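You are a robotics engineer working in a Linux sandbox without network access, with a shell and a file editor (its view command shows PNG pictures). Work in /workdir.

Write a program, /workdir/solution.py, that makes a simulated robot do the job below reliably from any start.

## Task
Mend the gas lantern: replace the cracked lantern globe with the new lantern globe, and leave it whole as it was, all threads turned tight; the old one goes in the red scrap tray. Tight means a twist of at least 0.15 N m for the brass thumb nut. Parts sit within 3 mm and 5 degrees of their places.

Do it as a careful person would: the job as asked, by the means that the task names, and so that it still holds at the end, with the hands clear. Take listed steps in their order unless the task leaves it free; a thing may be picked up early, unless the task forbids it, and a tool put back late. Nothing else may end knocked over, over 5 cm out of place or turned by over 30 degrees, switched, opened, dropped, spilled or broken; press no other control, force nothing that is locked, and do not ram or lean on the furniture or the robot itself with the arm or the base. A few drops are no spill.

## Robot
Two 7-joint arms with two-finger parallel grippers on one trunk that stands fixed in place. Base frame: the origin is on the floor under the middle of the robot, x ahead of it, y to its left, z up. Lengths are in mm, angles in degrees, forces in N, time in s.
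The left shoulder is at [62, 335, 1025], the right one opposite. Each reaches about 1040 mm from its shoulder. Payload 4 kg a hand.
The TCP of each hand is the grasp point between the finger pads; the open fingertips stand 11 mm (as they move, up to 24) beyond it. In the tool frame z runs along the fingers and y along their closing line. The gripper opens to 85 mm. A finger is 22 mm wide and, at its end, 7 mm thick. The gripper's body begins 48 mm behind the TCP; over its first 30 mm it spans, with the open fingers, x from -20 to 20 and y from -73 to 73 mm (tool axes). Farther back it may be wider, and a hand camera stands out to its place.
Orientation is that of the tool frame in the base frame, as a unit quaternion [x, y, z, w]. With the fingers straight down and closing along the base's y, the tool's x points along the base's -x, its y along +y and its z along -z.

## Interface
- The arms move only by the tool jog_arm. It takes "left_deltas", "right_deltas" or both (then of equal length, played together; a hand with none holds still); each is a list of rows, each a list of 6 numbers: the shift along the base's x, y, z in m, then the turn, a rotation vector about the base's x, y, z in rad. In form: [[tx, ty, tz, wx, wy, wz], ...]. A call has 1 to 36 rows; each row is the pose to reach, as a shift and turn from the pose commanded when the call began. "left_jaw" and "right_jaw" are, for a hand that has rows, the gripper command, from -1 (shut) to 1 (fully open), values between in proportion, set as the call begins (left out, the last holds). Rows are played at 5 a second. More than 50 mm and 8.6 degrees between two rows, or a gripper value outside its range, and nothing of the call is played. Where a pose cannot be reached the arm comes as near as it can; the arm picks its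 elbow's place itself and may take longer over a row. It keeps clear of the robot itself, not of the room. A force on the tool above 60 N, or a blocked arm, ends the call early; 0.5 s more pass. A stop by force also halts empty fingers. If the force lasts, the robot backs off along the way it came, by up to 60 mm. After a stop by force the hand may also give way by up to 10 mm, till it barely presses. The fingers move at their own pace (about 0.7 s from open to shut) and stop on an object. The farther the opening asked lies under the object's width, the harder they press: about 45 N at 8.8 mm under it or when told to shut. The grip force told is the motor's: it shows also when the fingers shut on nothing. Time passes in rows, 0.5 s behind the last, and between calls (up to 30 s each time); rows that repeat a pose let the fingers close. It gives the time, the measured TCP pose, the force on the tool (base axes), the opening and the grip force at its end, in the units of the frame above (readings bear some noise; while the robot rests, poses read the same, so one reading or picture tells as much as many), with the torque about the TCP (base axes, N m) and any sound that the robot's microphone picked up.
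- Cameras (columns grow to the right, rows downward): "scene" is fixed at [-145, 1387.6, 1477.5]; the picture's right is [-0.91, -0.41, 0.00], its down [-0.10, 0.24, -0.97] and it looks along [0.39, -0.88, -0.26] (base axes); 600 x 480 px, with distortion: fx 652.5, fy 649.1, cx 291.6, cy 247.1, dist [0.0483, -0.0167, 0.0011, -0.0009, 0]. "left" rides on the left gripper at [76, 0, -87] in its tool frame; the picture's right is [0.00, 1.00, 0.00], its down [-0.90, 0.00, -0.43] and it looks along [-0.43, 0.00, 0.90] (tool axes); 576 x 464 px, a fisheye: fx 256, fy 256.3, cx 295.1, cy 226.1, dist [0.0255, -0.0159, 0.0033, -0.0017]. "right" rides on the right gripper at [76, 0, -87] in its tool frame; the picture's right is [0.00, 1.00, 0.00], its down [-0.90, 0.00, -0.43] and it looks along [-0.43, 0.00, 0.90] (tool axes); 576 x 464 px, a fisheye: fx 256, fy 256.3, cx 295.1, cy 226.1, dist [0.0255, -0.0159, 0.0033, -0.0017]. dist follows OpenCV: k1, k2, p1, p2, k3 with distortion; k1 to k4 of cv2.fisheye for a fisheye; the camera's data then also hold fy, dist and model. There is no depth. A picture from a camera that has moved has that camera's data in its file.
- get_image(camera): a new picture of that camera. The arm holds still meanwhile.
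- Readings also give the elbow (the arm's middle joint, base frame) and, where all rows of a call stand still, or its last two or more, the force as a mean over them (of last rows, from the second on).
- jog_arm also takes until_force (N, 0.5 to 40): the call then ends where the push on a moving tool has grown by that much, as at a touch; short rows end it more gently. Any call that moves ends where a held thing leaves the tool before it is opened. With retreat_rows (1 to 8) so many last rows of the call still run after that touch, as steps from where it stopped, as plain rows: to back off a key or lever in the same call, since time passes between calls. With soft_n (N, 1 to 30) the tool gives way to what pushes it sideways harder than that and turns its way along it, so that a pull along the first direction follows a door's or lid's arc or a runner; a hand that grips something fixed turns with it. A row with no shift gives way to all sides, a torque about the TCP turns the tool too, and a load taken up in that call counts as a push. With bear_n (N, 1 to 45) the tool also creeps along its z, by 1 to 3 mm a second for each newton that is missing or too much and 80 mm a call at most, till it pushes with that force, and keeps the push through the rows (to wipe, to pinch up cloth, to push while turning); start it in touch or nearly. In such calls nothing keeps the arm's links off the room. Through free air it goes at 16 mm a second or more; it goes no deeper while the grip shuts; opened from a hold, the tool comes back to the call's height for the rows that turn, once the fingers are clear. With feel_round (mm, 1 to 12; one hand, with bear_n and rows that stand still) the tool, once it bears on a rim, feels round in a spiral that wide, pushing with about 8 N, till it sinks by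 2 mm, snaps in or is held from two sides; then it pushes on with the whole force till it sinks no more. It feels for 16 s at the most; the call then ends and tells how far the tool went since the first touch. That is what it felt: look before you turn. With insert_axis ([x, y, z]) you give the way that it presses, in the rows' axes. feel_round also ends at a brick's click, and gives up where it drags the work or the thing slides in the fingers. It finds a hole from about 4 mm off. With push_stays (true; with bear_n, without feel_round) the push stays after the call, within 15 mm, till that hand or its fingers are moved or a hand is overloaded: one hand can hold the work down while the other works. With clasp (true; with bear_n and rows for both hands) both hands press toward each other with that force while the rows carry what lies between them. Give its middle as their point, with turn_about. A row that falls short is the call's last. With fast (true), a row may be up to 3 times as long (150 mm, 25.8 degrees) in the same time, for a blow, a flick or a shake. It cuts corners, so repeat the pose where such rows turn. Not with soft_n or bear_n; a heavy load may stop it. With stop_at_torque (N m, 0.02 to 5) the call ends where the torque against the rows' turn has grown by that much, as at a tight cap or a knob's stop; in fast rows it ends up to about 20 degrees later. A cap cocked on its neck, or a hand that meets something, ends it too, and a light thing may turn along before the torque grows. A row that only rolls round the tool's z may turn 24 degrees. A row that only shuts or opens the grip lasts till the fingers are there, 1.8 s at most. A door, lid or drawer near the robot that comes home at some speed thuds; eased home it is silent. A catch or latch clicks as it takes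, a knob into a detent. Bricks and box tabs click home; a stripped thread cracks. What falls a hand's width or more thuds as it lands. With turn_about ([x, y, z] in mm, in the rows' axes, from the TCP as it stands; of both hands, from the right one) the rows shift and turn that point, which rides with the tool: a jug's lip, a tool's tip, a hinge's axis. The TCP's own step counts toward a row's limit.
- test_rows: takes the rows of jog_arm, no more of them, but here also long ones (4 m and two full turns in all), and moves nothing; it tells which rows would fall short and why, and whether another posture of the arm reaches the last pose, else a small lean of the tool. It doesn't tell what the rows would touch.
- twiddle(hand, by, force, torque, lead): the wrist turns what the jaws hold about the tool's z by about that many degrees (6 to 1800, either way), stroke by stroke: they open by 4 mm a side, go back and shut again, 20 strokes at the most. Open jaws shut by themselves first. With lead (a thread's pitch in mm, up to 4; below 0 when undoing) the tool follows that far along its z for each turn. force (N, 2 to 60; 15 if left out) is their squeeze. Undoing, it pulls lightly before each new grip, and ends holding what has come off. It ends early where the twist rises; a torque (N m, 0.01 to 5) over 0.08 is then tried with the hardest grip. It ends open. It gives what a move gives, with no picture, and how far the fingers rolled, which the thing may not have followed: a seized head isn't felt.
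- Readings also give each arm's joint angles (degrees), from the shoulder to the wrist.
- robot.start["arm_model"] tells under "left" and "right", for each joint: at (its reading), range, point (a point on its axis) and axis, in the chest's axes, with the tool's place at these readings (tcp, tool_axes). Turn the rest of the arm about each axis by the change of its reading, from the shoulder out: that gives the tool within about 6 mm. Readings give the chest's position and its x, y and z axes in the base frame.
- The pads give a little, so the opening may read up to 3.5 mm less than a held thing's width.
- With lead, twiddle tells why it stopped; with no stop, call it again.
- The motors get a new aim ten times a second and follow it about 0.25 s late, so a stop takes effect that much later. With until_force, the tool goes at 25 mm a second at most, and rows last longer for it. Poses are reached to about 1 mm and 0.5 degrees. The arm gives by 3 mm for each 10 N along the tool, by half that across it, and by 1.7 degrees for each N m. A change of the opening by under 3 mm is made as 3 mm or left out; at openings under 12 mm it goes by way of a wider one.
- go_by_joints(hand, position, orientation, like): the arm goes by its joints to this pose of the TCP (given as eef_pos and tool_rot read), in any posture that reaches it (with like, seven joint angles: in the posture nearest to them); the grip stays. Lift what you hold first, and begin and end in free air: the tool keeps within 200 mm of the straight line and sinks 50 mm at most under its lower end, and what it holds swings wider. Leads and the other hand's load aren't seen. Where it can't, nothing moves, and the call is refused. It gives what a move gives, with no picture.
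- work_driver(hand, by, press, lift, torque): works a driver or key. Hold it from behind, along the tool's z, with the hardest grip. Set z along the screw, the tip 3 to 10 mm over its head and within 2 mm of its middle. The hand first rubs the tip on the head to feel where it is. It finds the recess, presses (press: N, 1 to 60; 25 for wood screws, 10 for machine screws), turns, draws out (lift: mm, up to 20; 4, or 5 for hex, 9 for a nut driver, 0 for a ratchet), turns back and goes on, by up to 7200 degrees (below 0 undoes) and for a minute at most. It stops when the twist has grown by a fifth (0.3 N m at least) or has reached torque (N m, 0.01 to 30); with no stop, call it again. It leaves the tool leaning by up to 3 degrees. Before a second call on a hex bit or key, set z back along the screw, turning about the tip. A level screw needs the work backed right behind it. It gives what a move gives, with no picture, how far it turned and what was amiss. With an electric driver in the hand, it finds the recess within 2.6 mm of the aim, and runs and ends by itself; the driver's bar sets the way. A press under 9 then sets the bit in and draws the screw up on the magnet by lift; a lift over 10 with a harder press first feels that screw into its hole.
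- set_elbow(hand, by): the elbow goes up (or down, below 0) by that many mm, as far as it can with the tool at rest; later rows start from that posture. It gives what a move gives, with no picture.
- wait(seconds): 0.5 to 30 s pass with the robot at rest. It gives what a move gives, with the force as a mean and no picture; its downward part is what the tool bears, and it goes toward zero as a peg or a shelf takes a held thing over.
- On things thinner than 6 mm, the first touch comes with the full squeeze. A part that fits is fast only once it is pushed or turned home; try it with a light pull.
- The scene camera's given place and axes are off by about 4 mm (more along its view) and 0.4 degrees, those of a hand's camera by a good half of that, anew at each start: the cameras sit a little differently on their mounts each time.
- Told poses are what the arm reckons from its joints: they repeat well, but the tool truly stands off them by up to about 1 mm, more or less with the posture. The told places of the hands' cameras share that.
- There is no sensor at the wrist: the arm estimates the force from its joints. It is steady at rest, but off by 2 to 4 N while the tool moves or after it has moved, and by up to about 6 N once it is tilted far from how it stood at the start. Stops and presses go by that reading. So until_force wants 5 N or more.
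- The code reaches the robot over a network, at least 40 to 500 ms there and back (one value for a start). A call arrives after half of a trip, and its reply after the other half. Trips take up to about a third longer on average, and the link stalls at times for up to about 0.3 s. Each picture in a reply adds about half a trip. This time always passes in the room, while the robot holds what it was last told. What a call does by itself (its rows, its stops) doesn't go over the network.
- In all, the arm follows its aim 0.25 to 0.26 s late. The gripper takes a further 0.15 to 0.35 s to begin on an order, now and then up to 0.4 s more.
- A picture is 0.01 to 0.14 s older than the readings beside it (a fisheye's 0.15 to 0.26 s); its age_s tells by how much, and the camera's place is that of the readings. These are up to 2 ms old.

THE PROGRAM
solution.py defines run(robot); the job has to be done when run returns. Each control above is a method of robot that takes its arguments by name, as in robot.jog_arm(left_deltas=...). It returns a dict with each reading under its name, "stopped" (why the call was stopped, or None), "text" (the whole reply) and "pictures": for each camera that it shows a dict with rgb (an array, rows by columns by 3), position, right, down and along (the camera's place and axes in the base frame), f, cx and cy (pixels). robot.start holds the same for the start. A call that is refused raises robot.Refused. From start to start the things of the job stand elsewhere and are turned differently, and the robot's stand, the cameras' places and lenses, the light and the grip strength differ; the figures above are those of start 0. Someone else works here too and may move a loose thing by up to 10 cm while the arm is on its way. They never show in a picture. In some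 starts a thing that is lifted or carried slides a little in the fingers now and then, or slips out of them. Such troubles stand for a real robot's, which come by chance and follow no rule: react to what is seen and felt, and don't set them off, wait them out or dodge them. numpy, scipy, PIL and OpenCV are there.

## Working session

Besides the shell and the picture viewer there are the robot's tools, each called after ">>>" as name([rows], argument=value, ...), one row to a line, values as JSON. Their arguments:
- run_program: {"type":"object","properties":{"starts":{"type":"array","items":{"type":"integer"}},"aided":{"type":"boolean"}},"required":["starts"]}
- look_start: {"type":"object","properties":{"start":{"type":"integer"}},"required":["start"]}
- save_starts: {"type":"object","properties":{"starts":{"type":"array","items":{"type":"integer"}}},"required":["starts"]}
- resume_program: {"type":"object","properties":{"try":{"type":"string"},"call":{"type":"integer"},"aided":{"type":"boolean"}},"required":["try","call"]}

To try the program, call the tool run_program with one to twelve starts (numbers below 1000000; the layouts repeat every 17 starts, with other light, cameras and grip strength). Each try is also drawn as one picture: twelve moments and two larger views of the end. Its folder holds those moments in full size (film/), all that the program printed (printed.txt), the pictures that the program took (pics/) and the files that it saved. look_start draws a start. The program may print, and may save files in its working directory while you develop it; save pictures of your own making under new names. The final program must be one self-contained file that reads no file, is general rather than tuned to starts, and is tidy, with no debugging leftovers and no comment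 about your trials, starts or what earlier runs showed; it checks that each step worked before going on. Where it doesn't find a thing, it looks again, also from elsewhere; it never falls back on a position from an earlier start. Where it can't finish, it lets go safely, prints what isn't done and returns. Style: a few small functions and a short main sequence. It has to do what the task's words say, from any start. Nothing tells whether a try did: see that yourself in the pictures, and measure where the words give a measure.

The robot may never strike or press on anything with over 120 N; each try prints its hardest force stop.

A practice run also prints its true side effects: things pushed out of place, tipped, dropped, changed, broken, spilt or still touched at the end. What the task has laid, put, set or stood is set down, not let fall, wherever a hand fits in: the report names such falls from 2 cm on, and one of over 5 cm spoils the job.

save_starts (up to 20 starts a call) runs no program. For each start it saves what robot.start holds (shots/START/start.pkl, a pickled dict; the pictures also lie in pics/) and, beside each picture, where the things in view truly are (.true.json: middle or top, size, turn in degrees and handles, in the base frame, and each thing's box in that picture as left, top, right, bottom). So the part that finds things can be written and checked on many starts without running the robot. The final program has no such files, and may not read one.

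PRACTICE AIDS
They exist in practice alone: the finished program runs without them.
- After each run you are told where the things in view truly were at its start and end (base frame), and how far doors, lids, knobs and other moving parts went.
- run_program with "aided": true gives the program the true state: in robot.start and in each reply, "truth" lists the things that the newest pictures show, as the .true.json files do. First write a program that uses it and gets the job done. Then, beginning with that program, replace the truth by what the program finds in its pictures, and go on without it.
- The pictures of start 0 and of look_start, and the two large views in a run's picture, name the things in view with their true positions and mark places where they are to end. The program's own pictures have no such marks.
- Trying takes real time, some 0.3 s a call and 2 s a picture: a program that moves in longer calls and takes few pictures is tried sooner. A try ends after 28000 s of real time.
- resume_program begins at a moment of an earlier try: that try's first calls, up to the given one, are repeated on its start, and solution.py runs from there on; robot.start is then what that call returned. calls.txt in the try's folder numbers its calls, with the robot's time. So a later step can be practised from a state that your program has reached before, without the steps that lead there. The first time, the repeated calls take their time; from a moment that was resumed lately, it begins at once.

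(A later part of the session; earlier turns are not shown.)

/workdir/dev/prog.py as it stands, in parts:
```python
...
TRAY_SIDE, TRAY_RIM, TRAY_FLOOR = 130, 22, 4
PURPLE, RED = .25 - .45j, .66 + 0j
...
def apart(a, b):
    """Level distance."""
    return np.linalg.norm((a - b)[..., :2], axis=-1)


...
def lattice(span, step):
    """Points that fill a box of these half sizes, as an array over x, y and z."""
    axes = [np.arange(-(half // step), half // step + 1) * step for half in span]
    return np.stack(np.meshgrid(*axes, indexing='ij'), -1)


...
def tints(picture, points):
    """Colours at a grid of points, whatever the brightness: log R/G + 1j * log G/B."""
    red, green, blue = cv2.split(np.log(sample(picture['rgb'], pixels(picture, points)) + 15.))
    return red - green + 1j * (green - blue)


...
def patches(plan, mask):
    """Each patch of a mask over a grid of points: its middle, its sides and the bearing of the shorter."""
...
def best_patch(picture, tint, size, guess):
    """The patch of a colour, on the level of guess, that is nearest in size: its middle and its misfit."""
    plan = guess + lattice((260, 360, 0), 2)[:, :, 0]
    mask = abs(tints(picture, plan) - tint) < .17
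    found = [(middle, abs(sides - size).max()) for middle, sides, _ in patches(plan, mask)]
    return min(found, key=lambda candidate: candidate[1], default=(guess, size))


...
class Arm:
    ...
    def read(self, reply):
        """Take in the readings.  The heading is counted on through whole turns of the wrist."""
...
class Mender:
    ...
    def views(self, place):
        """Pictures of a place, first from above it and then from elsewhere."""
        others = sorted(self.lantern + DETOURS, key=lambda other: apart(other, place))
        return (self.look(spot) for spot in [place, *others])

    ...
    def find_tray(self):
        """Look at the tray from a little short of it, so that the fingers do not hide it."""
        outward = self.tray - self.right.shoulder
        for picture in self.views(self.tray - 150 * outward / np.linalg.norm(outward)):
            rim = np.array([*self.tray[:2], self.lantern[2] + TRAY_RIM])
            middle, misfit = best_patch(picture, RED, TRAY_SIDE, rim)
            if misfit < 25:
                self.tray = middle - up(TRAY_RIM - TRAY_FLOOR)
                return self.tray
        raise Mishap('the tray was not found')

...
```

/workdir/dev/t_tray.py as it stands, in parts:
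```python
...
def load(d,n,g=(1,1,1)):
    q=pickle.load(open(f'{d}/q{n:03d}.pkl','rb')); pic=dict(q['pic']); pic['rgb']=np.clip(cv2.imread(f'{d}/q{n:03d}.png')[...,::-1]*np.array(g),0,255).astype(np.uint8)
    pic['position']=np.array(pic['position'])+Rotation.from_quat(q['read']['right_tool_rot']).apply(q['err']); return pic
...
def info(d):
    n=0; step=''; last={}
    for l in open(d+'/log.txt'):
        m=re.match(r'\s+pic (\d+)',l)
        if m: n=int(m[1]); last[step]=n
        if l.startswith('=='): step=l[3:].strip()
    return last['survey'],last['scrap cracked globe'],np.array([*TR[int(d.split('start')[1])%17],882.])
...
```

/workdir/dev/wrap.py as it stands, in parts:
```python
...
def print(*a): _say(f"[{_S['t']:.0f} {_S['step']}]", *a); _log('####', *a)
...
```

```bash
cd /workdir; cat > dev/t_tray2.py <<'EOF'
import sys; sys.path.insert(0,'dev')
from t_tray import *
ims=[]
for d,k in (('041_start111',0),('050_start2022',0),('050_start2016',0),('050_start2017',1),('050_start2023',1),('041_start109',1)):
    d='runs/'+d; i=info(d); pic=load(d,i[k]); im=np.ascontiguousarray(pic['rgb'][...,::-1])
    print(d, pic['position'], i[2], apart(pic['position'],i[2]), pic['along'])
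    ims.append(im)
cv2.imwrite('dev/v.png',np.vstack([np.hstack(ims[:3]),np.hstack(ims[3:])]))
EOF
python3 dev/t_tray2.py
```

```text
runs/041_start111 [ 445.81   28.45 1216.58] [554. 128. 882.] 147.01873975887904 [-0.32 -0.3  -0.9 ]
runs/050_start2022 [ 459.23   55.66 1216.84] [558. 159. 882.] 142.95408524647362 [-0.31 -0.3  -0.9 ]
runs/050_start2016 [ 453.63   77.21 1213.35] [553. 190. 882.] 150.32134942949247 [-0.3  -0.31 -0.9 ]
runs/050_start2017 [ 491.09   66.08 1213.59] [600. 179. 882.] 156.8836457255133 [-0.31 -0.29 -0.9 ]
runs/050_start2023 [ 483.88   70.49 1213.04] [596. 181. 882.] 157.42815121893878 [-0.31 -0.3  -0.9 ]
runs/041_start109 [ 522.57    1.69 1211.8 ] [651.  92. 882.] 157.00142524468586 [-0.34 -0.26 -0.9 ]
```

View /workdir/dev/v.png

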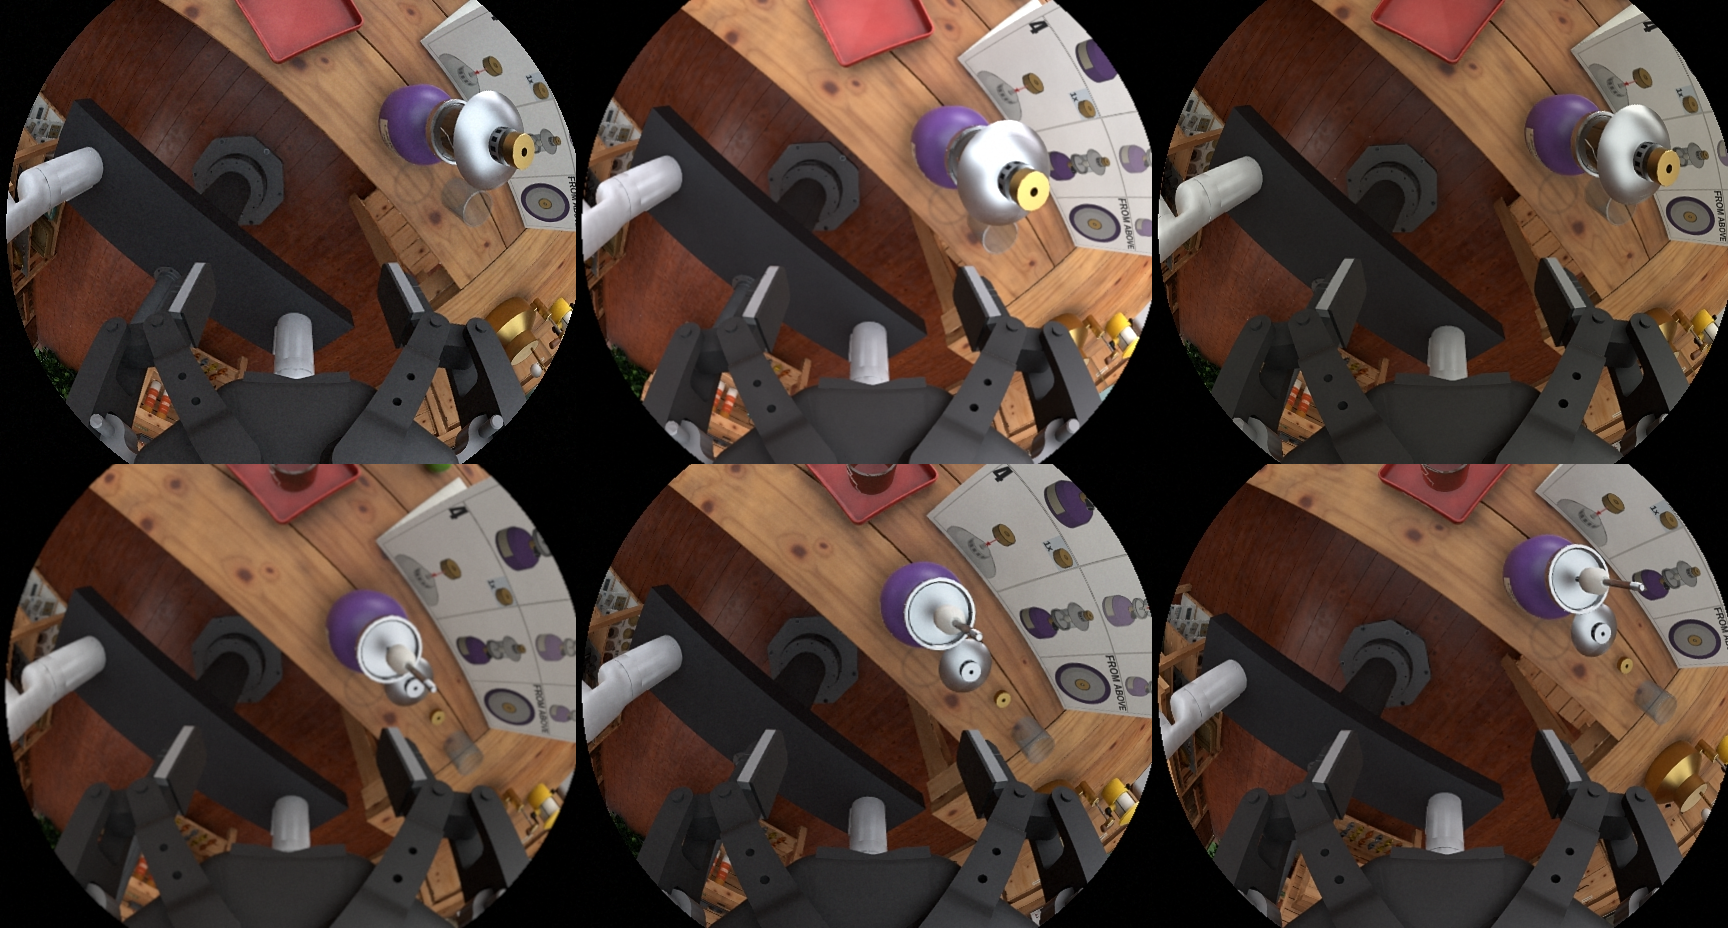

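```bash
cd /workdir; cat > dev/t_tray3.py <<'EOF'
import sys; sys.path.insert(0,'dev')
from t_tray import *
ims=[]
for d,k in (('041_start111',1),('050_start2022',1),('050_start2016',1),('050_start2017',1),('050_start2023',1),('041_start109',1)):
    d='runs/'+d; i=info(d); pic=load(d,i[k]-1); im=np.ascontiguousarray(pic['rgb'][...,::-1])
    print(d, pic['position'], i[2], apart(pic['position'],i[2]), pic['along'], best_patch(pic,RED,TRAY_SIDE,i[2]))
    ims.append(im)
cv2.imwrite('dev/v.png',np.vstack([np.hstack(ims[:3]),np.hstack(ims[3:])]))
EOF
python3 dev/t_tray3.py
```

```text
runs/041_start111 [ 552.86  123.18 1245.01] [554. 128. 882.] 4.954330930664711 [ 0.06  0.06 -1.  ] (array([551.9, 128.7, 882. ]), np.float64(9.833457946777344))
runs/050_start2022 [ 452.21   52.06 1216.76] [558. 159. 882.] 150.42778106955865 [-0.31 -0.3  -0.9 ] (array([548., 146., 882.]), np.float64(30.83868408203125))
runs/050_start2016 [ 444.06   74.85 1213.54] [553. 190. 882.] 158.51668628416726 [-0.29 -0.32 -0.9 ] (array([538.67, 184.08, 882.  ]), np.float64(28.363494873046875))
runs/050_start2017 [ 597.4   167.73 1238.79] [600. 179. 882.] 11.562514201717853 [ 0.06  0.06 -1.  ] (array([598.87, 181.44, 882.  ]), np.float64(6.51165771484375))
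runs/050_start2023 [ 589.92  172.02 1240.07] [596. 181. 882.] 10.84831961561937 [ 0.06  0.06 -1.  ] (array([592.5 , 181.92, 882.  ]), np.float64(11.070426940917969))
runs/041_start109 [ 642.6    87.82 1239.11] [651.  92. 882.] 9.382614252452214 [ 0.07  0.05 -1.  ] (array([647.,  93., 882.]), np.float64(10.0))
```

View /workdir/dev/v.png

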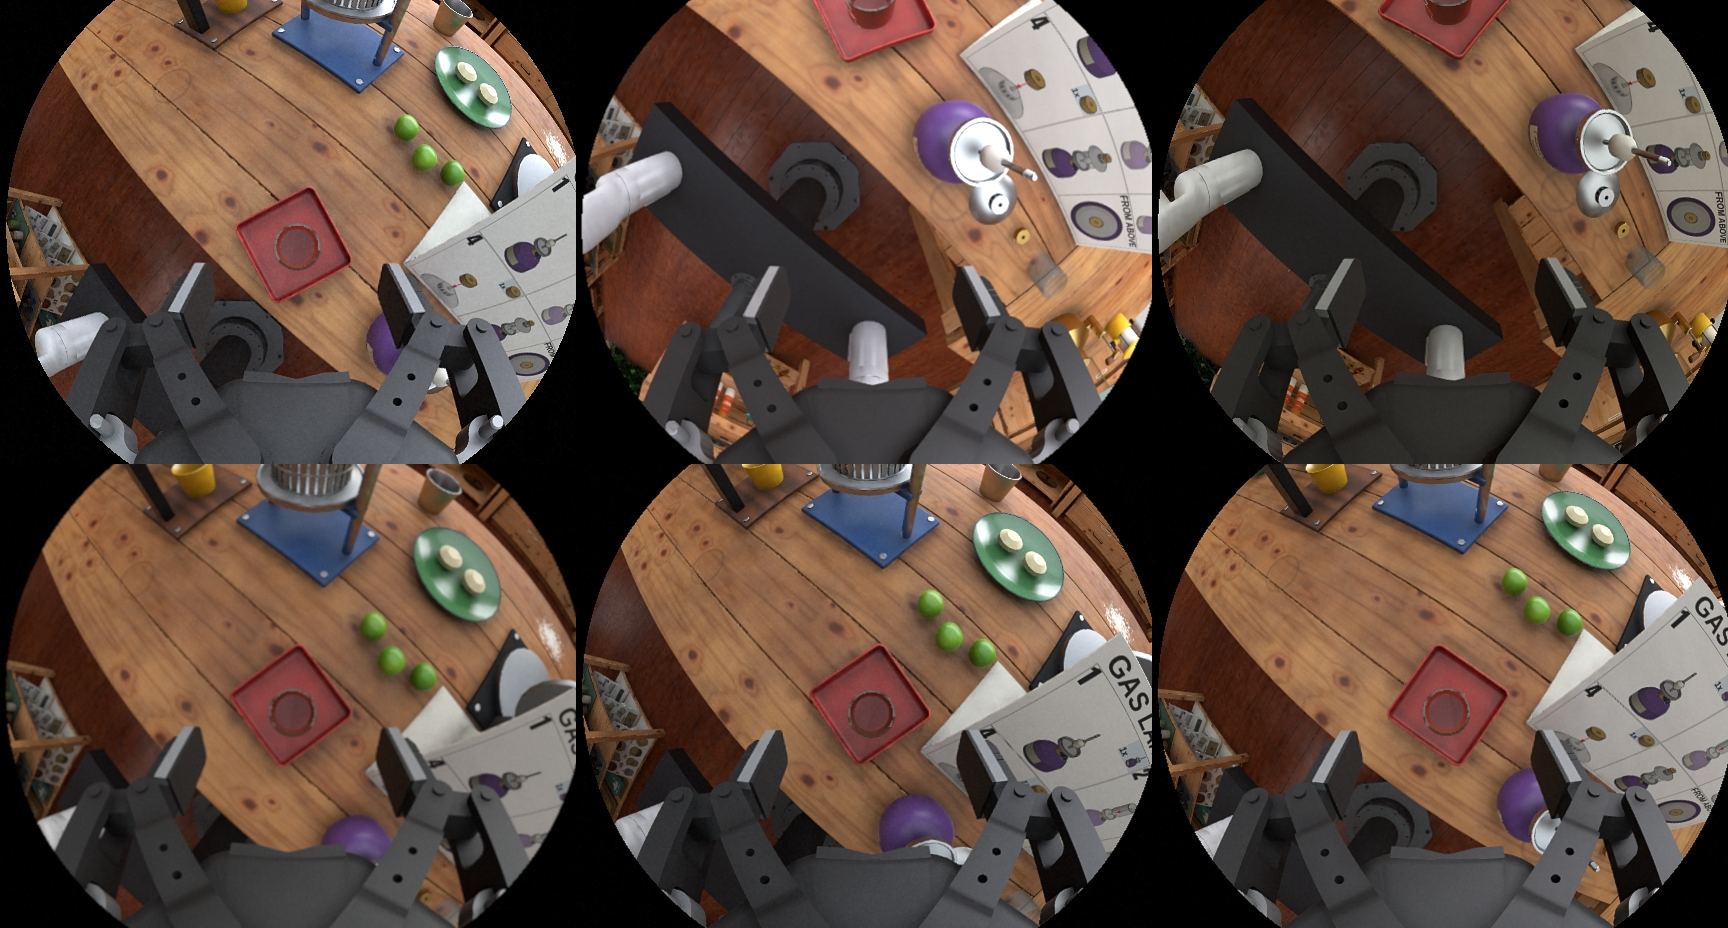

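```bash
cd /workdir; cat > dev/t_tray4.py <<'EOF'
import sys; sys.path.insert(0,'dev')
from t_tray import *
import prog
res={}
for d in sorted(glob.glob('runs/04[1-9]_start*')+glob.glob('runs/050_start*')):
    if not os.path.exists(d+'/log.txt'): continue
    try: i=info(d)
    except Exception as e: continue
    for n in range(i[1],i[1]-5,-1):
        pic=load(d,n)
        if apart(pic['position'],i[2])<40: break
    else: print('none',d); continue
    for red,tol in ((.66,.17),(.72,.2),(.74,.22),(.7,.2)):
      for g in ((1,1,1),(1.2,1.2,1.2),(.8,.8,.8),(1.05,1,.95),(.95,1,1.05),(1,1.05,1),(1,.95,1)):
        pic=load(d,n,g); plan=i[2]+lattice((260,360,0),2)[:,:,0]
        mask=abs(tints(pic,plan)-red)<tol
        found=[(m,abs(s-TRAY_SIDE).max()) for m,s,_ in patches(plan,mask)]
        m,mis=min(found,key=lambda c:c[1])
        res.setdefault((red,tol,g),[]).append((mis,apart(m,i[2])))
for k,v in res.items():
    v=np.array(v); print(k,len(v),'misfit med/max',np.median(v[:,0]).round(),v[:,0].max().round(),'err med/max',np.median(v[:,1]).round(),v[:,1].max().round())
EOF
python3 dev/t_tray4.py
```

```text
(0.66, 0.17, (1, 1, 1)) 29 misfit med/max 8.0 13.0 err med/max 3.0 5.0
(0.66, 0.17, (1.2, 1.2, 1.2)) 29 misfit med/max 10.0 14.0 err med/max 3.0 6.0
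(0.66, 0.17, (0.8, 0.8, 0.8)) 29 misfit med/max 8.0 10.0 err med/max 3.0 4.0
(0.66, 0.17, (1.05, 1, 0.95)) 29 misfit med/max 13.0 16.0 err med/max 3.0 6.0
(0.66, 0.17, (0.95, 1, 1.05)) 29 misfit med/max 7.0 10.0 err med/max 3.0 6.0
(0.66, 0.17, (1, 1.05, 1)) 29 misfit med/max 10.0 14.0 err med/max 3.0 5.0
(0.66, 0.17, (1, 0.95, 1)) 29 misfit med/max 8.0 14.0 err med/max 4.0 6.0
(0.72, 0.2, (1, 1, 1)) 29 misfit med/max 6.0 8.0 err med/max 2.0 5.0
(0.72, 0.2, (1.2, 1.2, 1.2)) 29 misfit med/max 7.0 10.0 err med/max 3.0 6.0
(0.72, 0.2, (0.8, 0.8, 0.8)) 29 misfit med/max 4.0 6.0 err med/max 2.0 5.0
(0.72, 0.2, (1.05, 1, 0.95)) 29 misfit med/max 8.0 11.0 err med/max 3.0 5.0
(0.72, 0.2, (0.95, 1, 1.05)) 29 misfit med/max 5.0 20.0 err med/max 2.0 7.0
(0.72, 0.2, (1, 1.05, 1)) 29 misfit med/max 7.0 9.0 err med/max 2.0 5.0
(0.72, 0.2, (1, 0.95, 1)) 29 misfit med/max 5.0 8.0 err med/max 2.0 5.0
(0.74, 0.22, (1, 1, 1)) 29 misfit med/max 4.0 7.0 err med/max 2.0 5.0
(0.74, 0.22, (1.2, 1.2, 1.2)) 29 misfit med/max 5.0 8.0 err med/max 2.0 5.0
(0.74, 0.22, (0.8, 0.8, 0.8)) 29 misfit med/max 3.0 5.0 err med/max 2.0 4.0
(0.74, 0.22, (1.05, 1, 0.95)) 29 misfit med/max 6.0 8.0 err med/max 2.0 5.0
(0.74, 0.22, (0.95, 1, 1.05)) 29 misfit med/max 4.0 7.0 err med/max 2.0 4.0
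(0.74, 0.22, (1, 1.05, 1)) 29 misfit med/max 5.0 8.0 err med/max 2.0 4.0
(0.74, 0.22, (1, 0.95, 1)) 29 misfit med/max 3.0 6.0 err med/max 2.0 4.0
(0.7, 0.2, (1, 1, 1)) 29 misfit med/max 6.0 8.0 err med/max 2.0 5.0
(0.7, 0.2, (1.2, 1.2, 1.2)) 29 misfit med/max 7.0 10.0 err med/max 3.0 5.0
(0.7, 0.2, (0.8, 0.8, 0.8)) 29 misfit med/max 5.0 7.0 err med/max 2.0 5.0
(0.7, 0.2, (1.05, 1, 0.95)) 29 misfit med/max 8.0 11.0 err med/max 3.0 5.0
(0.7, 0.2, (0.95, 1, 1.05)) 29 misfit med/max 5.0 7.0 err med/max 2.0 5.0
(0.7, 0.2, (1, 1.05, 1)) 29 misfit med/max 7.0 9.0 err med/max 2.0 5.0
(0.7, 0.2, (1, 0.95, 1)) 29 misfit med/max 5.0 9.0 err med/max 3.0 5.0
```

```bash
cd /workdir; python3 - <<'EOF'
p='dev/prog.py'; s=open(p).read()
old='''        """Look at the tray from a little short of it, so that the fingers do not hide it."""
        outward = self.tray - self.right.shoulder
        for picture in self.views(self.tray - 150 * outward / np.linalg.norm(outward)):
'''
new='''        for picture in self.views(self.tray):
'''
assert old in s
open(p,'w').write(s.replace(old,new))
EOF
cat dev/prog.py dev/wrap.py > solution.py; python3 -c "import solution" ; rm -f log.txt; cp dev/prog.py dev/prog_051.py
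```

```text
(no output)
```

>>> run_program(starts=[3001,3002,3003,3004,3005,3006,3007,3008,3009,3010,3011,3012])

```text
start 3001: the program ran to its end; ended at 746 s after 352 calls; force stops 0; side effects: none; picture: runs/051_start3001/film.png
truly, at the start (base frame, mm): new lantern globe middle [545.0, -242.0, 894.0], turned -13.0 degrees; lantern hood middle [555.0, -100.0, 1046.0], turned -90.0 degrees; brass thumb nut middle [555.0, -100.0, 1066.0], turned -90.0 degrees; cracked lantern globe middle [555.0, -100.0, 1006.0], turned -90.0 degrees; red scrap tray top [554.0, 128.0, 864.0], turned -109.0 degrees; purple gas lantern middle [555.0, -100.0, 964.0], turned -90.0 degrees; red scrap tray middle [554.0, 128.0, 872.0], turned -109.0 degrees
truly, at the end (base frame, mm): new lantern globe middle [553.0, -102.0, 1006.0], turned -13.0 degrees; lantern hood middle [553.0, -103.0, 1046.0], turned -93.0 degrees; brass thumb nut middle [553.0, -103.0, 1066.0], turned 64.0 degrees; cracked lantern globe middle [550.0, 129.0, 898.0], turned -91.0 degrees; red scrap tray top [554.0, 128.0, 864.0], turned -109.0 degrees; purple gas lantern middle [553.0, -103.0, 964.0], turned -91.0 degrees; lantern leaflet middle [744.0, -230.0, 993.0], turned -90.0 degrees
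truly, parts that move: roti press handle turns from 0 (shut) to 80 (open) degrees: -0 at the start, -0 to -0 on the way, -0 at the end; pressure lamp air pump slides from 0 (shut) to 35 (open) mm: -0 at the start, -0 to -0 on the way, -0 at the end; pressure lamp spark button slides from 0 (shut) to 4 (open) mm: -0 at the start, -0 to -0 on the way, -0 at the end; coconut press plate slides from 0 (shut) to 122 (open) mm: 0 at the start, 0 to 0 on the way, 0 at the end; pressure lamp fuel valve turns from 0 (shut) to 120 (open) degrees: 0 at the start, 0 to 0 on the way, 0 at the end
[479 seat hood] MISS 10.9
[746 withdraw ] cam [-2.5  0.7 -2. ] bench 859.8 pics 68 margins [(0.22, 'new globe', 25), (0.22, 'new globe', 30)] cpu 27

start 3002: the program ran to its end; ended at 724 s after 348 calls; force stops 0; side effects: none; picture: runs/051_start3002/film.png
truly, at the start (base frame, mm): new lantern globe middle [556.0, -172.0, 894.0], turned 67.0 degrees; lantern hood middle [555.0, -50.0, 1046.0], turned -90.0 degrees; brass thumb nut middle [555.0, -50.0, 1066.0], turned -90.0 degrees; cracked lantern globe middle [555.0, -50.0, 1006.0], turned -90.0 degrees; red scrap tray top [553.0, 190.0, 864.0], turned -78.0 degrees; red scrap tray middle [553.0, 190.0, 872.0], turned -78.0 degrees; purple gas lantern middle [555.0, -50.0, 964.0], turned -90.0 degrees
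truly, at the end (base frame, mm): new lantern globe middle [556.0, -48.0, 1006.0], turned 66.0 degrees; lantern hood middle [556.0, -50.0, 1046.0], turned -90.0 degrees; brass thumb nut middle [556.0, -49.0, 1066.0], turned 75.0 degrees; cracked lantern globe middle [551.0, 193.0, 898.0], turned -90.0 degrees; red scrap tray top [553.0, 190.0, 864.0], turned -78.0 degrees; purple gas lantern middle [556.0, -49.0, 964.0], turned -90.0 degrees; lantern leaflet middle [744.0, -180.0, 993.0], turned -90.0 degrees; red scrap tray middle [553.0, 190.0, 872.0], turned -78.0 degrees
truly, parts that move: roti press handle turns from 0 (shut) to 80 (open) degrees: -0 at the start, -0 to -0 on the way, -0 at the end; pressure lamp air pump slides from 0 (shut) to 35 (open) mm: -0 at the start, -0 to -0 on the way, -0 at the end; pressure lamp spark button slides from 0 (shut) to 4 (open) mm: -0 at the start, -0 to -0 on the way, -0 at the end; coconut press plate slides from 0 (shut) to 122 (open) mm: 0 at the start, 0 to 0 on the way, 0 at the end; pressure lamp fuel valve turns from 0 (shut) to 120 (open) degrees: 0 at the start, 0 to 0 on the way, 0 at the end
[724 withdraw ] cam [-1.1  1.4 -1.8] bench 859.3 pics 67 margins [(0.16, 'hood', 33), (0.28, 'new globe', 25)] cpu 27

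start 3003: the program ran to its end; ended at 695 s after 362 calls; force stops 0; side effects: none; picture: runs/051_start3003/film.png
truly, at the start (base frame, mm): new lantern globe middle [527.0, -262.0, 894.0], turned -146.0 degrees; lantern hood middle [505.0, -50.0, 1046.0], turned -90.0 degrees; brass thumb nut middle [505.0, -50.0, 1066.0], turned -90.0 degrees; cracked lantern globe middle [505.0, -50.0, 1006.0], turned -90.0 degrees; red scrap tray top [600.0, 179.0, 864.0], turned -99.0 degrees; purple gas lantern middle [505.0, -50.0, 964.0], turned -90.0 degrees; lantern leaflet middle [690.0, -187.0, 993.0], turned -92.0 degrees; red scrap tray middle [600.0, 179.0, 872.0], turned -99.0 degrees
truly, at the end (base frame, mm): new lantern globe middle [506.0, -49.0, 1006.0], turned -151.0 degrees; lantern hood middle [506.0, -50.0, 1046.0], turned -86.0 degrees; brass thumb nut middle [505.0, -50.0, 1066.0], turned 96.0 degrees; cracked lantern globe middle [599.0, 180.0, 898.0], turned -90.0 degrees; red scrap tray top [600.0, 179.0, 864.0], turned -99.0 degrees; purple gas lantern middle [505.0, -50.0, 964.0], turned -90.0 degrees; lantern leaflet middle [690.0, -187.0, 993.0], turned -92.0 degrees
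truly, parts that move: roti press handle turns from 0 (shut) to 80 (open) degrees: -0 at the start, -0 to -0 on the way, -0 at the end; pressure lamp air pump slides from 0 (shut) to 35 (open) mm: -0 at the start, -0 to -0 on the way, -0 at the end; pressure lamp spark button slides from 0 (shut) to 4 (open) mm: -0 at the start, -0 to -0 on the way, -0 at the end; coconut press plate slides from 0 (shut) to 122 (open) mm: 0 at the start, 0 to 0 on the way, 0 at the end; pressure lamp fuel valve turns from 0 (shut) to 120 (open) degrees: 0 at the start, 0 to 0 on the way, 0 at the end
[385 seat new globe] SLIDE [  0.9   1.4 -10.7]
[456 screw_on_nut ] Mishap: the fingers missed the nut.
[695 withdraw ] cam [ 0.6 -0.8 -0.7] bench 859.3 pics 71 margins [(0.23, 'new globe', 42), (0.23, 'new globe', 46)] cpu 28

start 3004: the program ran to its end; ended at 735 s after 347 calls; force stops 0; side effects: none; picture: runs/051_start3004/film.png
truly, at the start (base frame, mm): new lantern globe middle [508.0, -160.0, 894.0], turned -101.0 degrees; lantern hood middle [505.0, -50.0, 1046.0], turned -90.0 degrees; brass thumb nut middle [505.0, -50.0, 1066.0], turned -90.0 degrees; cracked lantern globe middle [505.0, -50.0, 1006.0], turned -90.0 degrees; red scrap tray top [593.0, 121.0, 864.0], turned -85.0 degrees; purple gas lantern middle [505.0, -50.0, 964.0], turned -90.0 degrees; red scrap tray middle [593.0, 121.0, 872.0], turned -85.0 degrees; lantern leaflet middle [694.0, -180.0, 993.0], turned -90.0 degrees
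truly, at the end (base frame, mm): new lantern globe middle [503.0, -53.0, 1006.0], turned -110.0 degrees; lantern hood middle [504.0, -53.0, 1046.0], turned -86.0 degrees; brass thumb nut middle [503.0, -53.0, 1066.0], turned 77.0 degrees; cracked lantern globe middle [591.0, 122.0, 898.0], turned -91.0 degrees; red scrap tray top [593.0, 121.0, 864.0], turned -85.0 degrees; purple gas lantern middle [503.0, -53.0, 964.0], turned -91.0 degrees; lantern leaflet middle [694.0, -180.0, 993.0], turned -90.0 degrees
truly, parts that move: roti press handle turns from 0 (shut) to 80 (open) degrees: -0 at the start, -0 to -0 on the way, -0 at the end; pressure lamp air pump slides from 0 (shut) to 35 (open) mm: -0 at the start, -0 to -0 on the way, -0 at the end; pressure lamp spark button slides from 0 (shut) to 4 (open) mm: -0 at the start, -0 to -0 on the way, -0 at the end; coconut press plate slides from 0 (shut) to 122 (open) mm: 0 at the start, 0 to 0 on the way, 0 at the end; pressure lamp fuel valve turns from 0 (shut) to 120 (open) degrees: 0 at the start, 0 to 0 on the way, 0 at the end
[734 withdraw ] cam [ 0.7 -1.2 -1.1] bench 859.8 pics 67 margins [(0.13, 'new globe', 43), (0.15, 'hood', 33)] cpu 27

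start 3005: the program ran to its end; ended at 825 s after 394 calls; force stops 0; side effects: none; picture: runs/051_start3005/film.png
truly, at the start (base frame, mm): new lantern globe middle [497.0, -207.0, 894.0], turned -3.0 degrees; lantern hood middle [505.0, -50.0, 1046.0], turned -90.0 degrees; brass thumb nut middle [505.0, -50.0, 1066.0], turned -90.0 degrees; cracked lantern globe middle [505.0, -50.0, 1006.0], turned -90.0 degrees; red scrap tray top [600.0, 125.0, 864.0], turned -91.0 degrees; purple gas lantern middle [505.0, -50.0, 964.0], turned -90.0 degrees; red scrap tray middle [600.0, 125.0, 872.0], turned -91.0 degrees; lantern leaflet middle [694.0, -180.0, 993.0], turned -90.0 degrees
truly, at the end (base frame, mm): new lantern globe middle [506.0, -50.0, 1006.0], turned 0.0 degrees; lantern hood middle [506.0, -49.0, 1046.0], turned -85.0 degrees; brass thumb nut middle [506.0, -49.0, 1066.0], turned 80.0 degrees; cracked lantern globe middle [596.0, 127.0, 898.0], turned -93.0 degrees; red scrap tray top [600.0, 125.0, 864.0], turned -91.0 degrees; purple gas lantern middle [506.0, -49.0, 964.0], turned -90.0 degrees; lantern leaflet middle [694.0, -180.0, 993.0], turned -90.0 degrees
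truly, parts that move: roti press handle turns from 0 (shut) to 80 (open) degrees: -0 at the start, -0 to -0 on the way, -0 at the end; pressure lamp air pump slides from 0 (shut) to 35 (open) mm: -0 at the start, -0 to -0 on the way, -0 at the end; pressure lamp spark button slides from 0 (shut) to 4 (open) mm: -0 at the start, -0 to -0 on the way, -0 at the end; coconut press plate slides from 0 (shut) to 122 (open) mm: 0 at the start, 0 to 0 on the way, 0 at the end; pressure lamp fuel valve turns from 0 (shut) to 120 (open) degrees: 0 at the start, 0 to 0 on the way, 0 at the end
[385 scrap cracked globe] TCP [ -0.7  -0.5 227.9]
[385 scrap cracked globe] Mishap: the cracked globe slipped out.
[441 seat new globe] Mishap: the new globe is no longer where it was.
[519 seat hood] TCP [   0.5 -121.7   59.6]
[519 seat hood] Mishap: the hood slipped out.
[824 withdraw ] cam [ 0.4  0.  -2.7] bench 859.8 pics 81 margins [(0.11, 'hood', 33), (0.12, 'hood', 61)] cpu 29

start 3006: the program ran to its end; ended at 694 s after 347 calls; force stops 0; side effects: none; picture: runs/051_start3006/film.png
truly, at the start (base frame, mm): new lantern globe middle [526.0, -131.0, 894.0], turned -166.0 degrees; lantern hood middle [505.0, 0.0, 1046.0], turned -90.0 degrees; brass thumb nut middle [505.0, 0.0, 1066.0], turned -90.0 degrees; cracked lantern globe middle [505.0, 0.0, 1006.0], turned -90.0 degrees; red scrap tray top [603.0, 183.0, 864.0], turned -82.0 degrees; purple gas lantern middle [505.0, 0.0, 964.0], turned -90.0 degrees; red scrap tray middle [603.0, 183.0, 872.0], turned -82.0 degrees; lantern leaflet middle [692.0, -134.0, 993.0], turned -90.0 degrees
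truly, at the end (base frame, mm): new lantern globe middle [503.0, 1.0, 1006.0], turned -166.0 degrees; lantern hood middle [503.0, 0.0, 1046.0], turned -97.0 degrees; brass thumb nut middle [503.0, 1.0, 1066.0], turned 69.0 degrees; cracked lantern globe middle [603.0, 185.0, 898.0], turned -90.0 degrees; red scrap tray top [603.0, 183.0, 864.0], turned -82.0 degrees; purple gas lantern middle [503.0, 1.0, 964.0], turned -90.0 degrees; lantern leaflet middle [692.0, -134.0, 993.0], turned -90.0 degrees
truly, parts that move: roti press handle turns from 0 (shut) to 80 (open) degrees: -0 at the start, -0 to -0 on the way, -0 at the end; pressure lamp air pump slides from 0 (shut) to 35 (open) mm: -0 at the start, -0 to -0 on the way, -0 at the end; pressure lamp spark button slides from 0 (shut) to 4 (open) mm: -0 at the start, -0 to -0 on the way, -0 at the end; pressure lamp fuel valve turns from 0 (shut) to 120 (open) degrees: 0 at the start, 0 to 0 on the way, 0 at the end; coconut press plate slides from 0 (shut) to 122 (open) mm: 0 at the start, 0 to 0 on the way, 0 at the end
[694 withdraw ] cam [-2.5  1.8  3.2] bench 859.9 pics 67 margins [(0.13, 'hood', 33), (0.2, 'cracked globe', 36)] cpu 27

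start 3007: the program ran to its end; ended at 868 s after 377 calls; force stops 0; side effects: none; picture: runs/051_start3007/film.png
truly, at the start (base frame, mm): new lantern globe middle [543.0, -119.0, 894.0], turned -150.0 degrees; lantern hood middle [555.0, 0.0, 1046.0], turned -90.0 degrees; brass thumb nut middle [555.0, 0.0, 1066.0], turned -90.0 degrees; cracked lantern globe middle [555.0, 0.0, 1006.0], turned -90.0 degrees; red scrap tray top [534.0, 160.0, 864.0], turned -93.0 degrees; purple gas lantern middle [555.0, 0.0, 964.0], turned -90.0 degrees; red scrap tray middle [534.0, 160.0, 872.0], turned -93.0 degrees
truly, at the end (base frame, mm): new lantern globe middle [556.0, 0.0, 1006.0], turned -140.0 degrees; lantern hood middle [556.0, 0.0, 1046.0], turned -82.0 degrees; brass thumb nut middle [557.0, 1.0, 1066.0], turned 95.0 degrees; cracked lantern globe middle [532.0, 161.0, 898.0], turned -90.0 degrees; red scrap tray top [534.0, 160.0, 864.0], turned -93.0 degrees; purple gas lantern middle [557.0, 1.0, 964.0], turned -89.0 degrees; lantern leaflet middle [739.0, -134.0, 993.0], turned -92.0 degrees; red scrap tray middle [534.0, 160.0, 872.0], turned -93.0 degrees
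truly, parts that move: roti press handle turns from 0 (shut) to 80 (open) degrees: -0 at the start, -0 to -0 on the way, -0 at the end; pressure lamp air pump slides from 0 (shut) to 35 (open) mm: -0 at the start, -0 to -0 on the way, -0 at the end; pressure lamp spark button slides from 0 (shut) to 4 (open) mm: -0 at the start, -0 to -0 on the way, -0 at the end; pressure lamp fuel valve turns from 0 (shut) to 120 (open) degrees: 0 at the start, 0 to 0 on the way, 0 at the end
[104 park new globe] SLIDE [  1.2   1.5 -22. ]
[468 seat new globe] Mishap: the new globe sits askew in the fingers.
[484 seat new globe] SLIDE [ -2.1  -3.9 -31.3]
[868 withdraw ] cam [-2.2 -1.9  3.1] bench 859.5 pics 75 margins [(0.11, 'hood', 33), (0.19, 'new globe', 50)] cpu 33

start 3008: the program ran to its end; ended at 730 s after 356 calls; force stops 0; side effects: none; picture: runs/051_start3008/film.png
truly, at the start (base frame, mm): new lantern globe middle [476.0, -181.0, 894.0], turned 26.0 degrees; lantern hood middle [505.0, -50.0, 1046.0], turned -90.0 degrees; brass thumb nut middle [505.0, -50.0, 1066.0], turned -90.0 degrees; cracked lantern globe middle [505.0, -50.0, 1006.0], turned -90.0 degrees; red scrap tray top [558.0, 159.0, 864.0], turned -112.0 degrees; purple gas lantern middle [505.0, -50.0, 964.0], turned -90.0 degrees; red scrap tray middle [558.0, 159.0, 872.0], turned -112.0 degrees; lantern leaflet middle [694.0, -180.0, 993.0], turned -90.0 degrees
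truly, at the end (base frame, mm): new lantern globe middle [504.0, -49.0, 1006.0], turned 25.0 degrees; lantern hood middle [504.0, -49.0, 1046.0], turned -90.0 degrees; brass thumb nut middle [504.0, -49.0, 1066.0], turned 75.0 degrees; cracked lantern globe middle [554.0, 161.0, 898.0], turned -90.0 degrees; red scrap tray top [558.0, 159.0, 864.0], turned -112.0 degrees; purple gas lantern middle [504.0, -49.0, 964.0], turned -90.0 degrees; lantern leaflet middle [694.0, -180.0, 993.0], turned -90.0 degrees
truly, parts that move: roti press handle turns from 0 (shut) to 80 (open) degrees: -0 at the start, -0 to -0 on the way, -0 at the end; pressure lamp air pump slides from 0 (shut) to 35 (open) mm: -0 at the start, -0 to -0 on the way, -0 at the end; pressure lamp spark button slides from 0 (shut) to 4 (open) mm: -0 at the start, -0 to -0 on the way, -0 at the end; coconut press plate slides from 0 (shut) to 122 (open) mm: 0 at the start, 0 to 0 on the way, 0 at the end; pressure lamp fuel valve turns from 0 (shut) to 120 (open) degrees: 0 at the start, 0 to 0 on the way, 0 at the end
[70 park new globe] Mishap: the new globe is no longer where it was.
[730 withdraw ] cam [3.  2.4 4.4] bench 859.2 pics 70 margins [(0.09, 'hood', 36), (0.23, 'new globe', 28)] cpu 21

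start 3009: the program ran to its end; ended at 665 s after 347 calls; force stops 0; side effects: none; picture: runs/051_start3009/film.png
truly, at the start (base frame, mm): new lantern globe middle [477.0, -134.0, 894.0], turned -145.0 degrees; lantern hood middle [505.0, 0.0, 1046.0], turned -90.0 degrees; brass thumb nut middle [505.0, 0.0, 1066.0], turned -90.0 degrees; cracked lantern globe middle [505.0, 0.0, 1006.0], turned -90.0 degrees; red scrap tray top [596.0, 181.0, 864.0], turned -101.0 degrees; purple gas lantern middle [505.0, 0.0, 964.0], turned -90.0 degrees; red scrap tray middle [596.0, 181.0, 872.0], turned -101.0 degrees
truly, at the end (base frame, mm): new lantern globe middle [503.0, -2.0, 1006.0], turned -145.0 degrees; lantern hood middle [504.0, -2.0, 1046.0], turned -97.0 degrees; brass thumb nut middle [504.0, -1.0, 1066.0], turned 97.0 degrees; cracked lantern globe middle [595.0, 182.0, 898.0], turned -90.0 degrees; red scrap tray top [596.0, 181.0, 864.0], turned -101.0 degrees; purple gas lantern middle [504.0, -1.0, 964.0], turned -90.0 degrees; lantern leaflet middle [694.0, -130.0, 993.0], turned -90.0 degrees
truly, parts that move: roti press handle turns from 0 (shut) to 80 (open) degrees: -0 at the start, -0 to -0 on the way, -0 at the end; pressure lamp air pump slides from 0 (shut) to 35 (open) mm: -0 at the start, -0 to -0 on the way, -0 at the end; pressure lamp spark button slides from 0 (shut) to 4 (open) mm: -0 at the start, -0 to -0 on the way, -0 at the end; pressure lamp fuel valve turns from 0 (shut) to 120 (open) degrees: 0 at the start, 0 to 0 on the way, 0 at the end; coconut press plate slides from 0 (shut) to 122 (open) mm: 0 at the start, 0 to 0 on the way, 0 at the end; coconut press screw wheel turns from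 0 (shut) to 360 (open) degrees: 0 at the start, 0 to 0 on the way, 0 at the end
[665 withdraw ] cam [0.9 2.6 0.1] bench 859.7 pics 67 margins [(0.19, 'hood', 33), (0.19, 'new globe', 47)] cpu 28

start 3010: the program ran to its end; ended at 687 s after 357 calls; force stops 0; side effects: none; picture: runs/051_start3010/film.png
truly, at the start (base frame, mm): new lantern globe middle [532.0, -86.0, 894.0], turned 141.0 degrees; lantern hood middle [505.0, 50.0, 1046.0], turned -90.0 degrees; brass thumb nut middle [505.0, 50.0, 1066.0], turned -90.0 degrees; cracked lantern globe middle [505.0, 50.0, 1006.0], turned -90.0 degrees; red scrap tray top [532.0, 266.0, 864.0], turned -55.0 degrees; purple gas lantern middle [505.0, 50.0, 964.0], turned -90.0 degrees; red scrap tray middle [532.0, 266.0, 872.0], turned -55.0 degrees; lantern leaflet middle [694.0, -80.0, 993.0], turned -90.0 degrees
truly, at the end (base frame, mm): new lantern globe middle [506.0, 50.0, 1006.0], turned 141.0 degrees; lantern hood middle [505.0, 50.0, 1046.0], turned -89.0 degrees; brass thumb nut middle [505.0, 50.0, 1066.0], turned 105.0 degrees; cracked lantern globe middle [529.0, 268.0, 898.0], turned -90.0 degrees; red scrap tray top [532.0, 266.0, 864.0], turned -55.0 degrees; purple gas lantern middle [505.0, 50.0, 964.0], turned -90.0 degrees; red scrap tray middle [532.0, 266.0, 872.0], turned -55.0 degrees; lantern leaflet middle [694.0, -80.0, 993.0], turned -90.0 degrees
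truly, parts that move: roti press handle turns from 0 (shut) to 80 (open) degrees: -0 at the start, -0 to -0 on the way, -0 at the end; pressure lamp air pump slides from 0 (shut) to 35 (open) mm: -0 at the start, -0 to -0 on the way, -0 at the end; pressure lamp spark button slides from 0 (shut) to 4 (open) mm: -0 at the start, -0 to -0 on the way, -0 at the end; pressure lamp fuel valve turns from 0 (shut) to 120 (open) degrees: 0 at the start, 0 to 0 on the way, 0 at the end; coconut press plate slides from 0 (shut) to 122 (open) mm: 0 at the start, 0 to 0 on the way, 0 at the end
[367 seat new globe] Mishap: the new globe is no longer where it was.
[687 withdraw ] cam [ 2.4 -0.3 -0.8] bench 859.7 pics 70 margins [(0.13, 'new globe', 50), (0.17, 'new globe', 42)] cpu 20

start 3011: the program ran to its end; ended at 799 s after 348 calls; force stops 0; side effects: none; picture: runs/051_start3011/film.png
truly, at the start (base frame, mm): new lantern globe middle [557.0, -166.0, 894.0], turned -47.0 degrees; lantern hood middle [555.0, 0.0, 1046.0], turned -90.0 degrees; brass thumb nut middle [555.0, 0.0, 1066.0], turned -90.0 degrees; cracked lantern globe middle [555.0, 0.0, 1006.0], turned -90.0 degrees; red scrap tray top [557.0, 232.0, 864.0], turned -77.0 degrees; purple gas lantern middle [555.0, 0.0, 964.0], turned -90.0 degrees; red scrap tray middle [557.0, 232.0, 872.0], turned -77.0 degrees
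truly, at the end (base frame, mm): new lantern globe middle [554.0, -1.0, 1006.0], turned -49.0 degrees; lantern hood middle [555.0, -1.0, 1046.0], turned -83.0 degrees; brass thumb nut middle [554.0, -1.0, 1066.0], turned 75.0 degrees; cracked lantern globe middle [553.0, 232.0, 898.0], turned -91.0 degrees; red scrap tray top [557.0, 232.0, 864.0], turned -77.0 degrees; purple gas lantern middle [554.0, -1.0, 964.0], turned -90.0 degrees; lantern leaflet middle [733.0, -137.0, 993.0], turned -89.0 degrees; red scrap tray middle [557.0, 232.0, 872.0], turned -77.0 degrees
truly, parts that move: roti press handle turns from 0 (shut) to 80 (open) degrees: -0 at the start, -0 to -0 on the way, -0 at the end; pressure lamp air pump slides from 0 (shut) to 35 (open) mm: -0 at the start, -0 to -0 on the way, -0 at the end; pressure lamp spark button slides from 0 (shut) to 4 (open) mm: -0 at the start, -0 to -0 on the way, -0 at the end; pressure lamp fuel valve turns from 0 (shut) to 120 (open) degrees: 0 at the start, 0 to 0 on the way, 0 at the end; coconut press plate slides from 0 (shut) to 122 (open) mm: 0 at the start, 0 to 0 on the way, 0 at the end
[799 withdraw ] cam [ 0.6 -0.6 -0.4] bench 859.4 pics 67 margins [(0.09, 'hood', 33), (0.2, 'cracked globe', 36)] cpu 26

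start 3012: the program ran to its end; ended at 711 s after 347 calls; force stops 0; side effects: none; picture: runs/051_start3012/film.png
truly, at the start (base frame, mm): new lantern globe middle [474.0, -146.0, 894.0], turned 155.0 degrees; lantern hood middle [505.0, 0.0, 1046.0], turned -90.0 degrees; brass thumb nut middle [505.0, 0.0, 1066.0], turned -90.0 degrees; cracked lantern globe middle [505.0, 0.0, 1006.0], turned -90.0 degrees; red scrap tray top [566.0, 223.0, 864.0], turned -107.0 degrees; purple gas lantern middle [505.0, 0.0, 964.0], turned -90.0 degrees; red scrap tray middle [566.0, 223.0, 872.0], turned -107.0 degrees; lantern leaflet middle [694.0, -130.0, 993.0], turned -90.0 degrees
truly, at the end (base frame, mm): new lantern globe middle [504.0, 1.0, 1006.0], turned 155.0 degrees; lantern hood middle [505.0, 0.0, 1046.0], turned -97.0 degrees; brass thumb nut middle [505.0, 0.0, 1066.0], turned 82.0 degrees; cracked lantern globe middle [566.0, 226.0, 898.0], turned -90.0 degrees; red scrap tray top [566.0, 223.0, 864.0], turned -107.0 degrees; purple gas lantern middle [505.0, 0.0, 964.0], turned -90.0 degrees; lantern leaflet middle [694.0, -130.0, 993.0], turned -90.0 degrees; red scrap tray middle [566.0, 223.0, 872.0], turned -107.0 degrees
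truly, parts that move: roti press handle turns from 0 (shut) to 80 (open) degrees: -0 at the start, -0 to -0 on the way, -0 at the end; pressure lamp air pump slides from 0 (shut) to 35 (open) mm: -0 at the start, -0 to -0 on the way, -0 at the end; pressure lamp spark button slides from 0 (shut) to 4 (open) mm: -0 at the start, -0 to -0 on the way, -0 at the end; pressure lamp fuel valve turns from 0 (shut) to 120 (open) degrees: 0 at the start, 0 to 0 on the way, 0 at the end; coconut press plate slides from 0 (shut) to 122 (open) mm: 0 at the start, 0 to 0 on the way, 0 at the end; coconut press screw wheel turns from 0 (shut) to 360 (open) degrees: 0 at the start, 0 to 0 on the way, 0 at the end
[711 withdraw ] cam [-0.2 -0.7  2.1] bench 860.3 pics 67 margins [(0.1, 'hood', 33), (0.17, 'new globe', 47)] cpu 27
```

```bash
cd /workdir; for s in $(seq 3001 3012); do echo -n "$s: "; grep -a "torque asked\|'torque'" runs/051_start$s/log.txt | tail -1 | sed 's/.*{.hand/{hand/' | cut -c1-260; done; echo; grep -an -B14 -A6 "fingers missed the nut" runs/051_start3003/log.txt | cut -c1-230
```

```text
3001: {hand': 'right', 'by': 720, 'force': 15, 'torque': 0.25, 'lead': 1} STOP fingers rolled: 1.0 | strokes: 2 | stopped: the twist at the wrist rose to the torque asked for
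3002: {hand': 'right', 'by': 720, 'force': 15, 'torque': 0.25, 'lead': 1} STOP fingers rolled: 1.0 | strokes: 2 | stopped: the twist at the wrist rose to the torque asked for
3003: {hand': 'right', 'by': 720, 'force': 15, 'torque': 0.25, 'lead': 1} STOP fingers rolled: 1.0 | strokes: 2 | stopped: the twist at the wrist rose to the torque asked for
3004: {hand': 'right', 'by': 720, 'force': 15, 'torque': 0.25, 'lead': 1} STOP fingers rolled: 1.0 | strokes: 2 | stopped: the twist at the wrist rose to the torque asked for
3005: {hand': 'right', 'by': 720, 'force': 15, 'torque': 0.25, 'lead': 1} STOP fingers rolled: 0.0 | strokes: 2 | stopped: the twist at the wrist rose to the torque asked for
3006: {hand': 'right', 'by': 720, 'force': 15, 'torque': 0.25, 'lead': 1} STOP fingers rolled: 2.0 | strokes: 2 | stopped: the twist at the wrist rose to the torque asked for
3007: {hand': 'right', 'by': 720, 'force': 15, 'torque': 0.25, 'lead': 1} STOP fingers rolled: 1.0 | strokes: 2 | stopped: the twist at the wrist rose to the torque asked for
3008: {hand': 'right', 'by': 720, 'force': 15, 'torque': 0.25, 'lead': 1} STOP fingers rolled: 0.0 | strokes: 2 | stopped: the twist at the wrist rose to the torque asked for
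3009: {hand': 'right', 'by': 720, 'force': 15, 'torque': 0.25, 'lead': 1} STOP fingers rolled: 2.0 | strokes: 2 | stopped: the twist at the wrist rose to the torque asked for
3010: {hand': 'right', 'by': 720, 'force': 15, 'torque': 0.25, 'lead': 1} STOP fingers rolled: 2.0 | strokes: 2 | stopped: the twist at the wrist rose to the torque asked for
3011: {hand': 'right', 'by': 720, 'force': 15, 'torque': 0.25, 'lead': 1} STOP fingers rolled: 0.0 | strokes: 2 | stopped: the twist at the wrist rose to the torque asked for
3012: {hand': 'right', 'by': 720, 'force': 15, 'torque': 0.25, 'lead': 1} STOP fingers rolled: 1.0 | strokes: 2 | stopped: the twist at the wrist rose to the torque asked for

378-    top 0 [506.4 -50.8 859.3] 0.71 
379-    top 1 [506.5 -50.8 859.3] 0.63 
380-    top 2 [506.4 -50.8 859.3] 1.08 
381-    top tip [506.4 -50.8 859.3] 1.03 
382-c250 444.6 r [ 432.7 -275.2 1128.3] h10 l0 w 85.1 F [-1.4  1.9 -1.5] j [16  8 10 82 -2 89  4]   
383-  pic 55 call 251
384-    sight nut (130, 150, 0) [ 507.8 -261.6  859.3] 1.50 
385-c252 447.8 r [ 508.3 -261.2 1126.5] h-68 l0 w 47.2 F [-2.6  1.1 -0.3] j [ 22  20  21  68  -7  94 -71]   
386-c253 449.6 r [ 507.7 -261.8  926.8] h-68 l0 w 47.2 F [-2.  -0.6  1.6] j [ 23  27  20  96 -10  60 -67]   
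387-  pic 56 call 254
388-    sight nut (12, 12, 0) [ 503.7 -258.1  859.3] 1.48 
389-c255 450.5 r [ 503.3 -257.7  926.1] h-68 l0 w 47.2 F [ 1.6 -1.  -1.4] j [ 23  27  20  97 -10  59 -68]   
390-c256 453.9 r [ 503.9 -258.5  885.4] h-68 l0 w 47.2 F [1.5 1.6 1.9] j [ 22  30  20 100 -12  53 -66] {'until_force': 6}  
391-c257 455.5 r [ 504.2 -258.8  886. ] h-68 l0 w 0.0 F [0.4 1.4 1.7] j [ 23  30  20 100 -12  52 -66]   
392:#### Mishap: the fingers missed the nut.
393-c258 457.6 r [ 503.6 -258.2 1127.8] h-68 l0 w 0.0 F [-0.6 -0.3 -0.5] j [ 24  19  22  69  -7  93 -71]   
394-c259 458.4 l [ 330.   380.3 1200.1] h125 l-20 w 85.1 F [-1.9 -1.2 -1.4] j [-16  -9  14  90 -18  97 -98]   
395-c260 459.1 l [ 330.   380.3 1200.1] h125 l-20 w 85.1 F [-1.9 -1.2 -1.5] j [-16  -9  14  90 -18  97 -98]   
396-c261 461.9 r [ 433.  -273.7 1127.2] h9 l0 w 85.1 F [1.9 1.  0. ] j [16  8 10 83 -2 89  2]   
397-  pic 57 call 262
398-    sight nut (130, 150, 0) [ 460.4 -202.5  859.3] 1.49 
```

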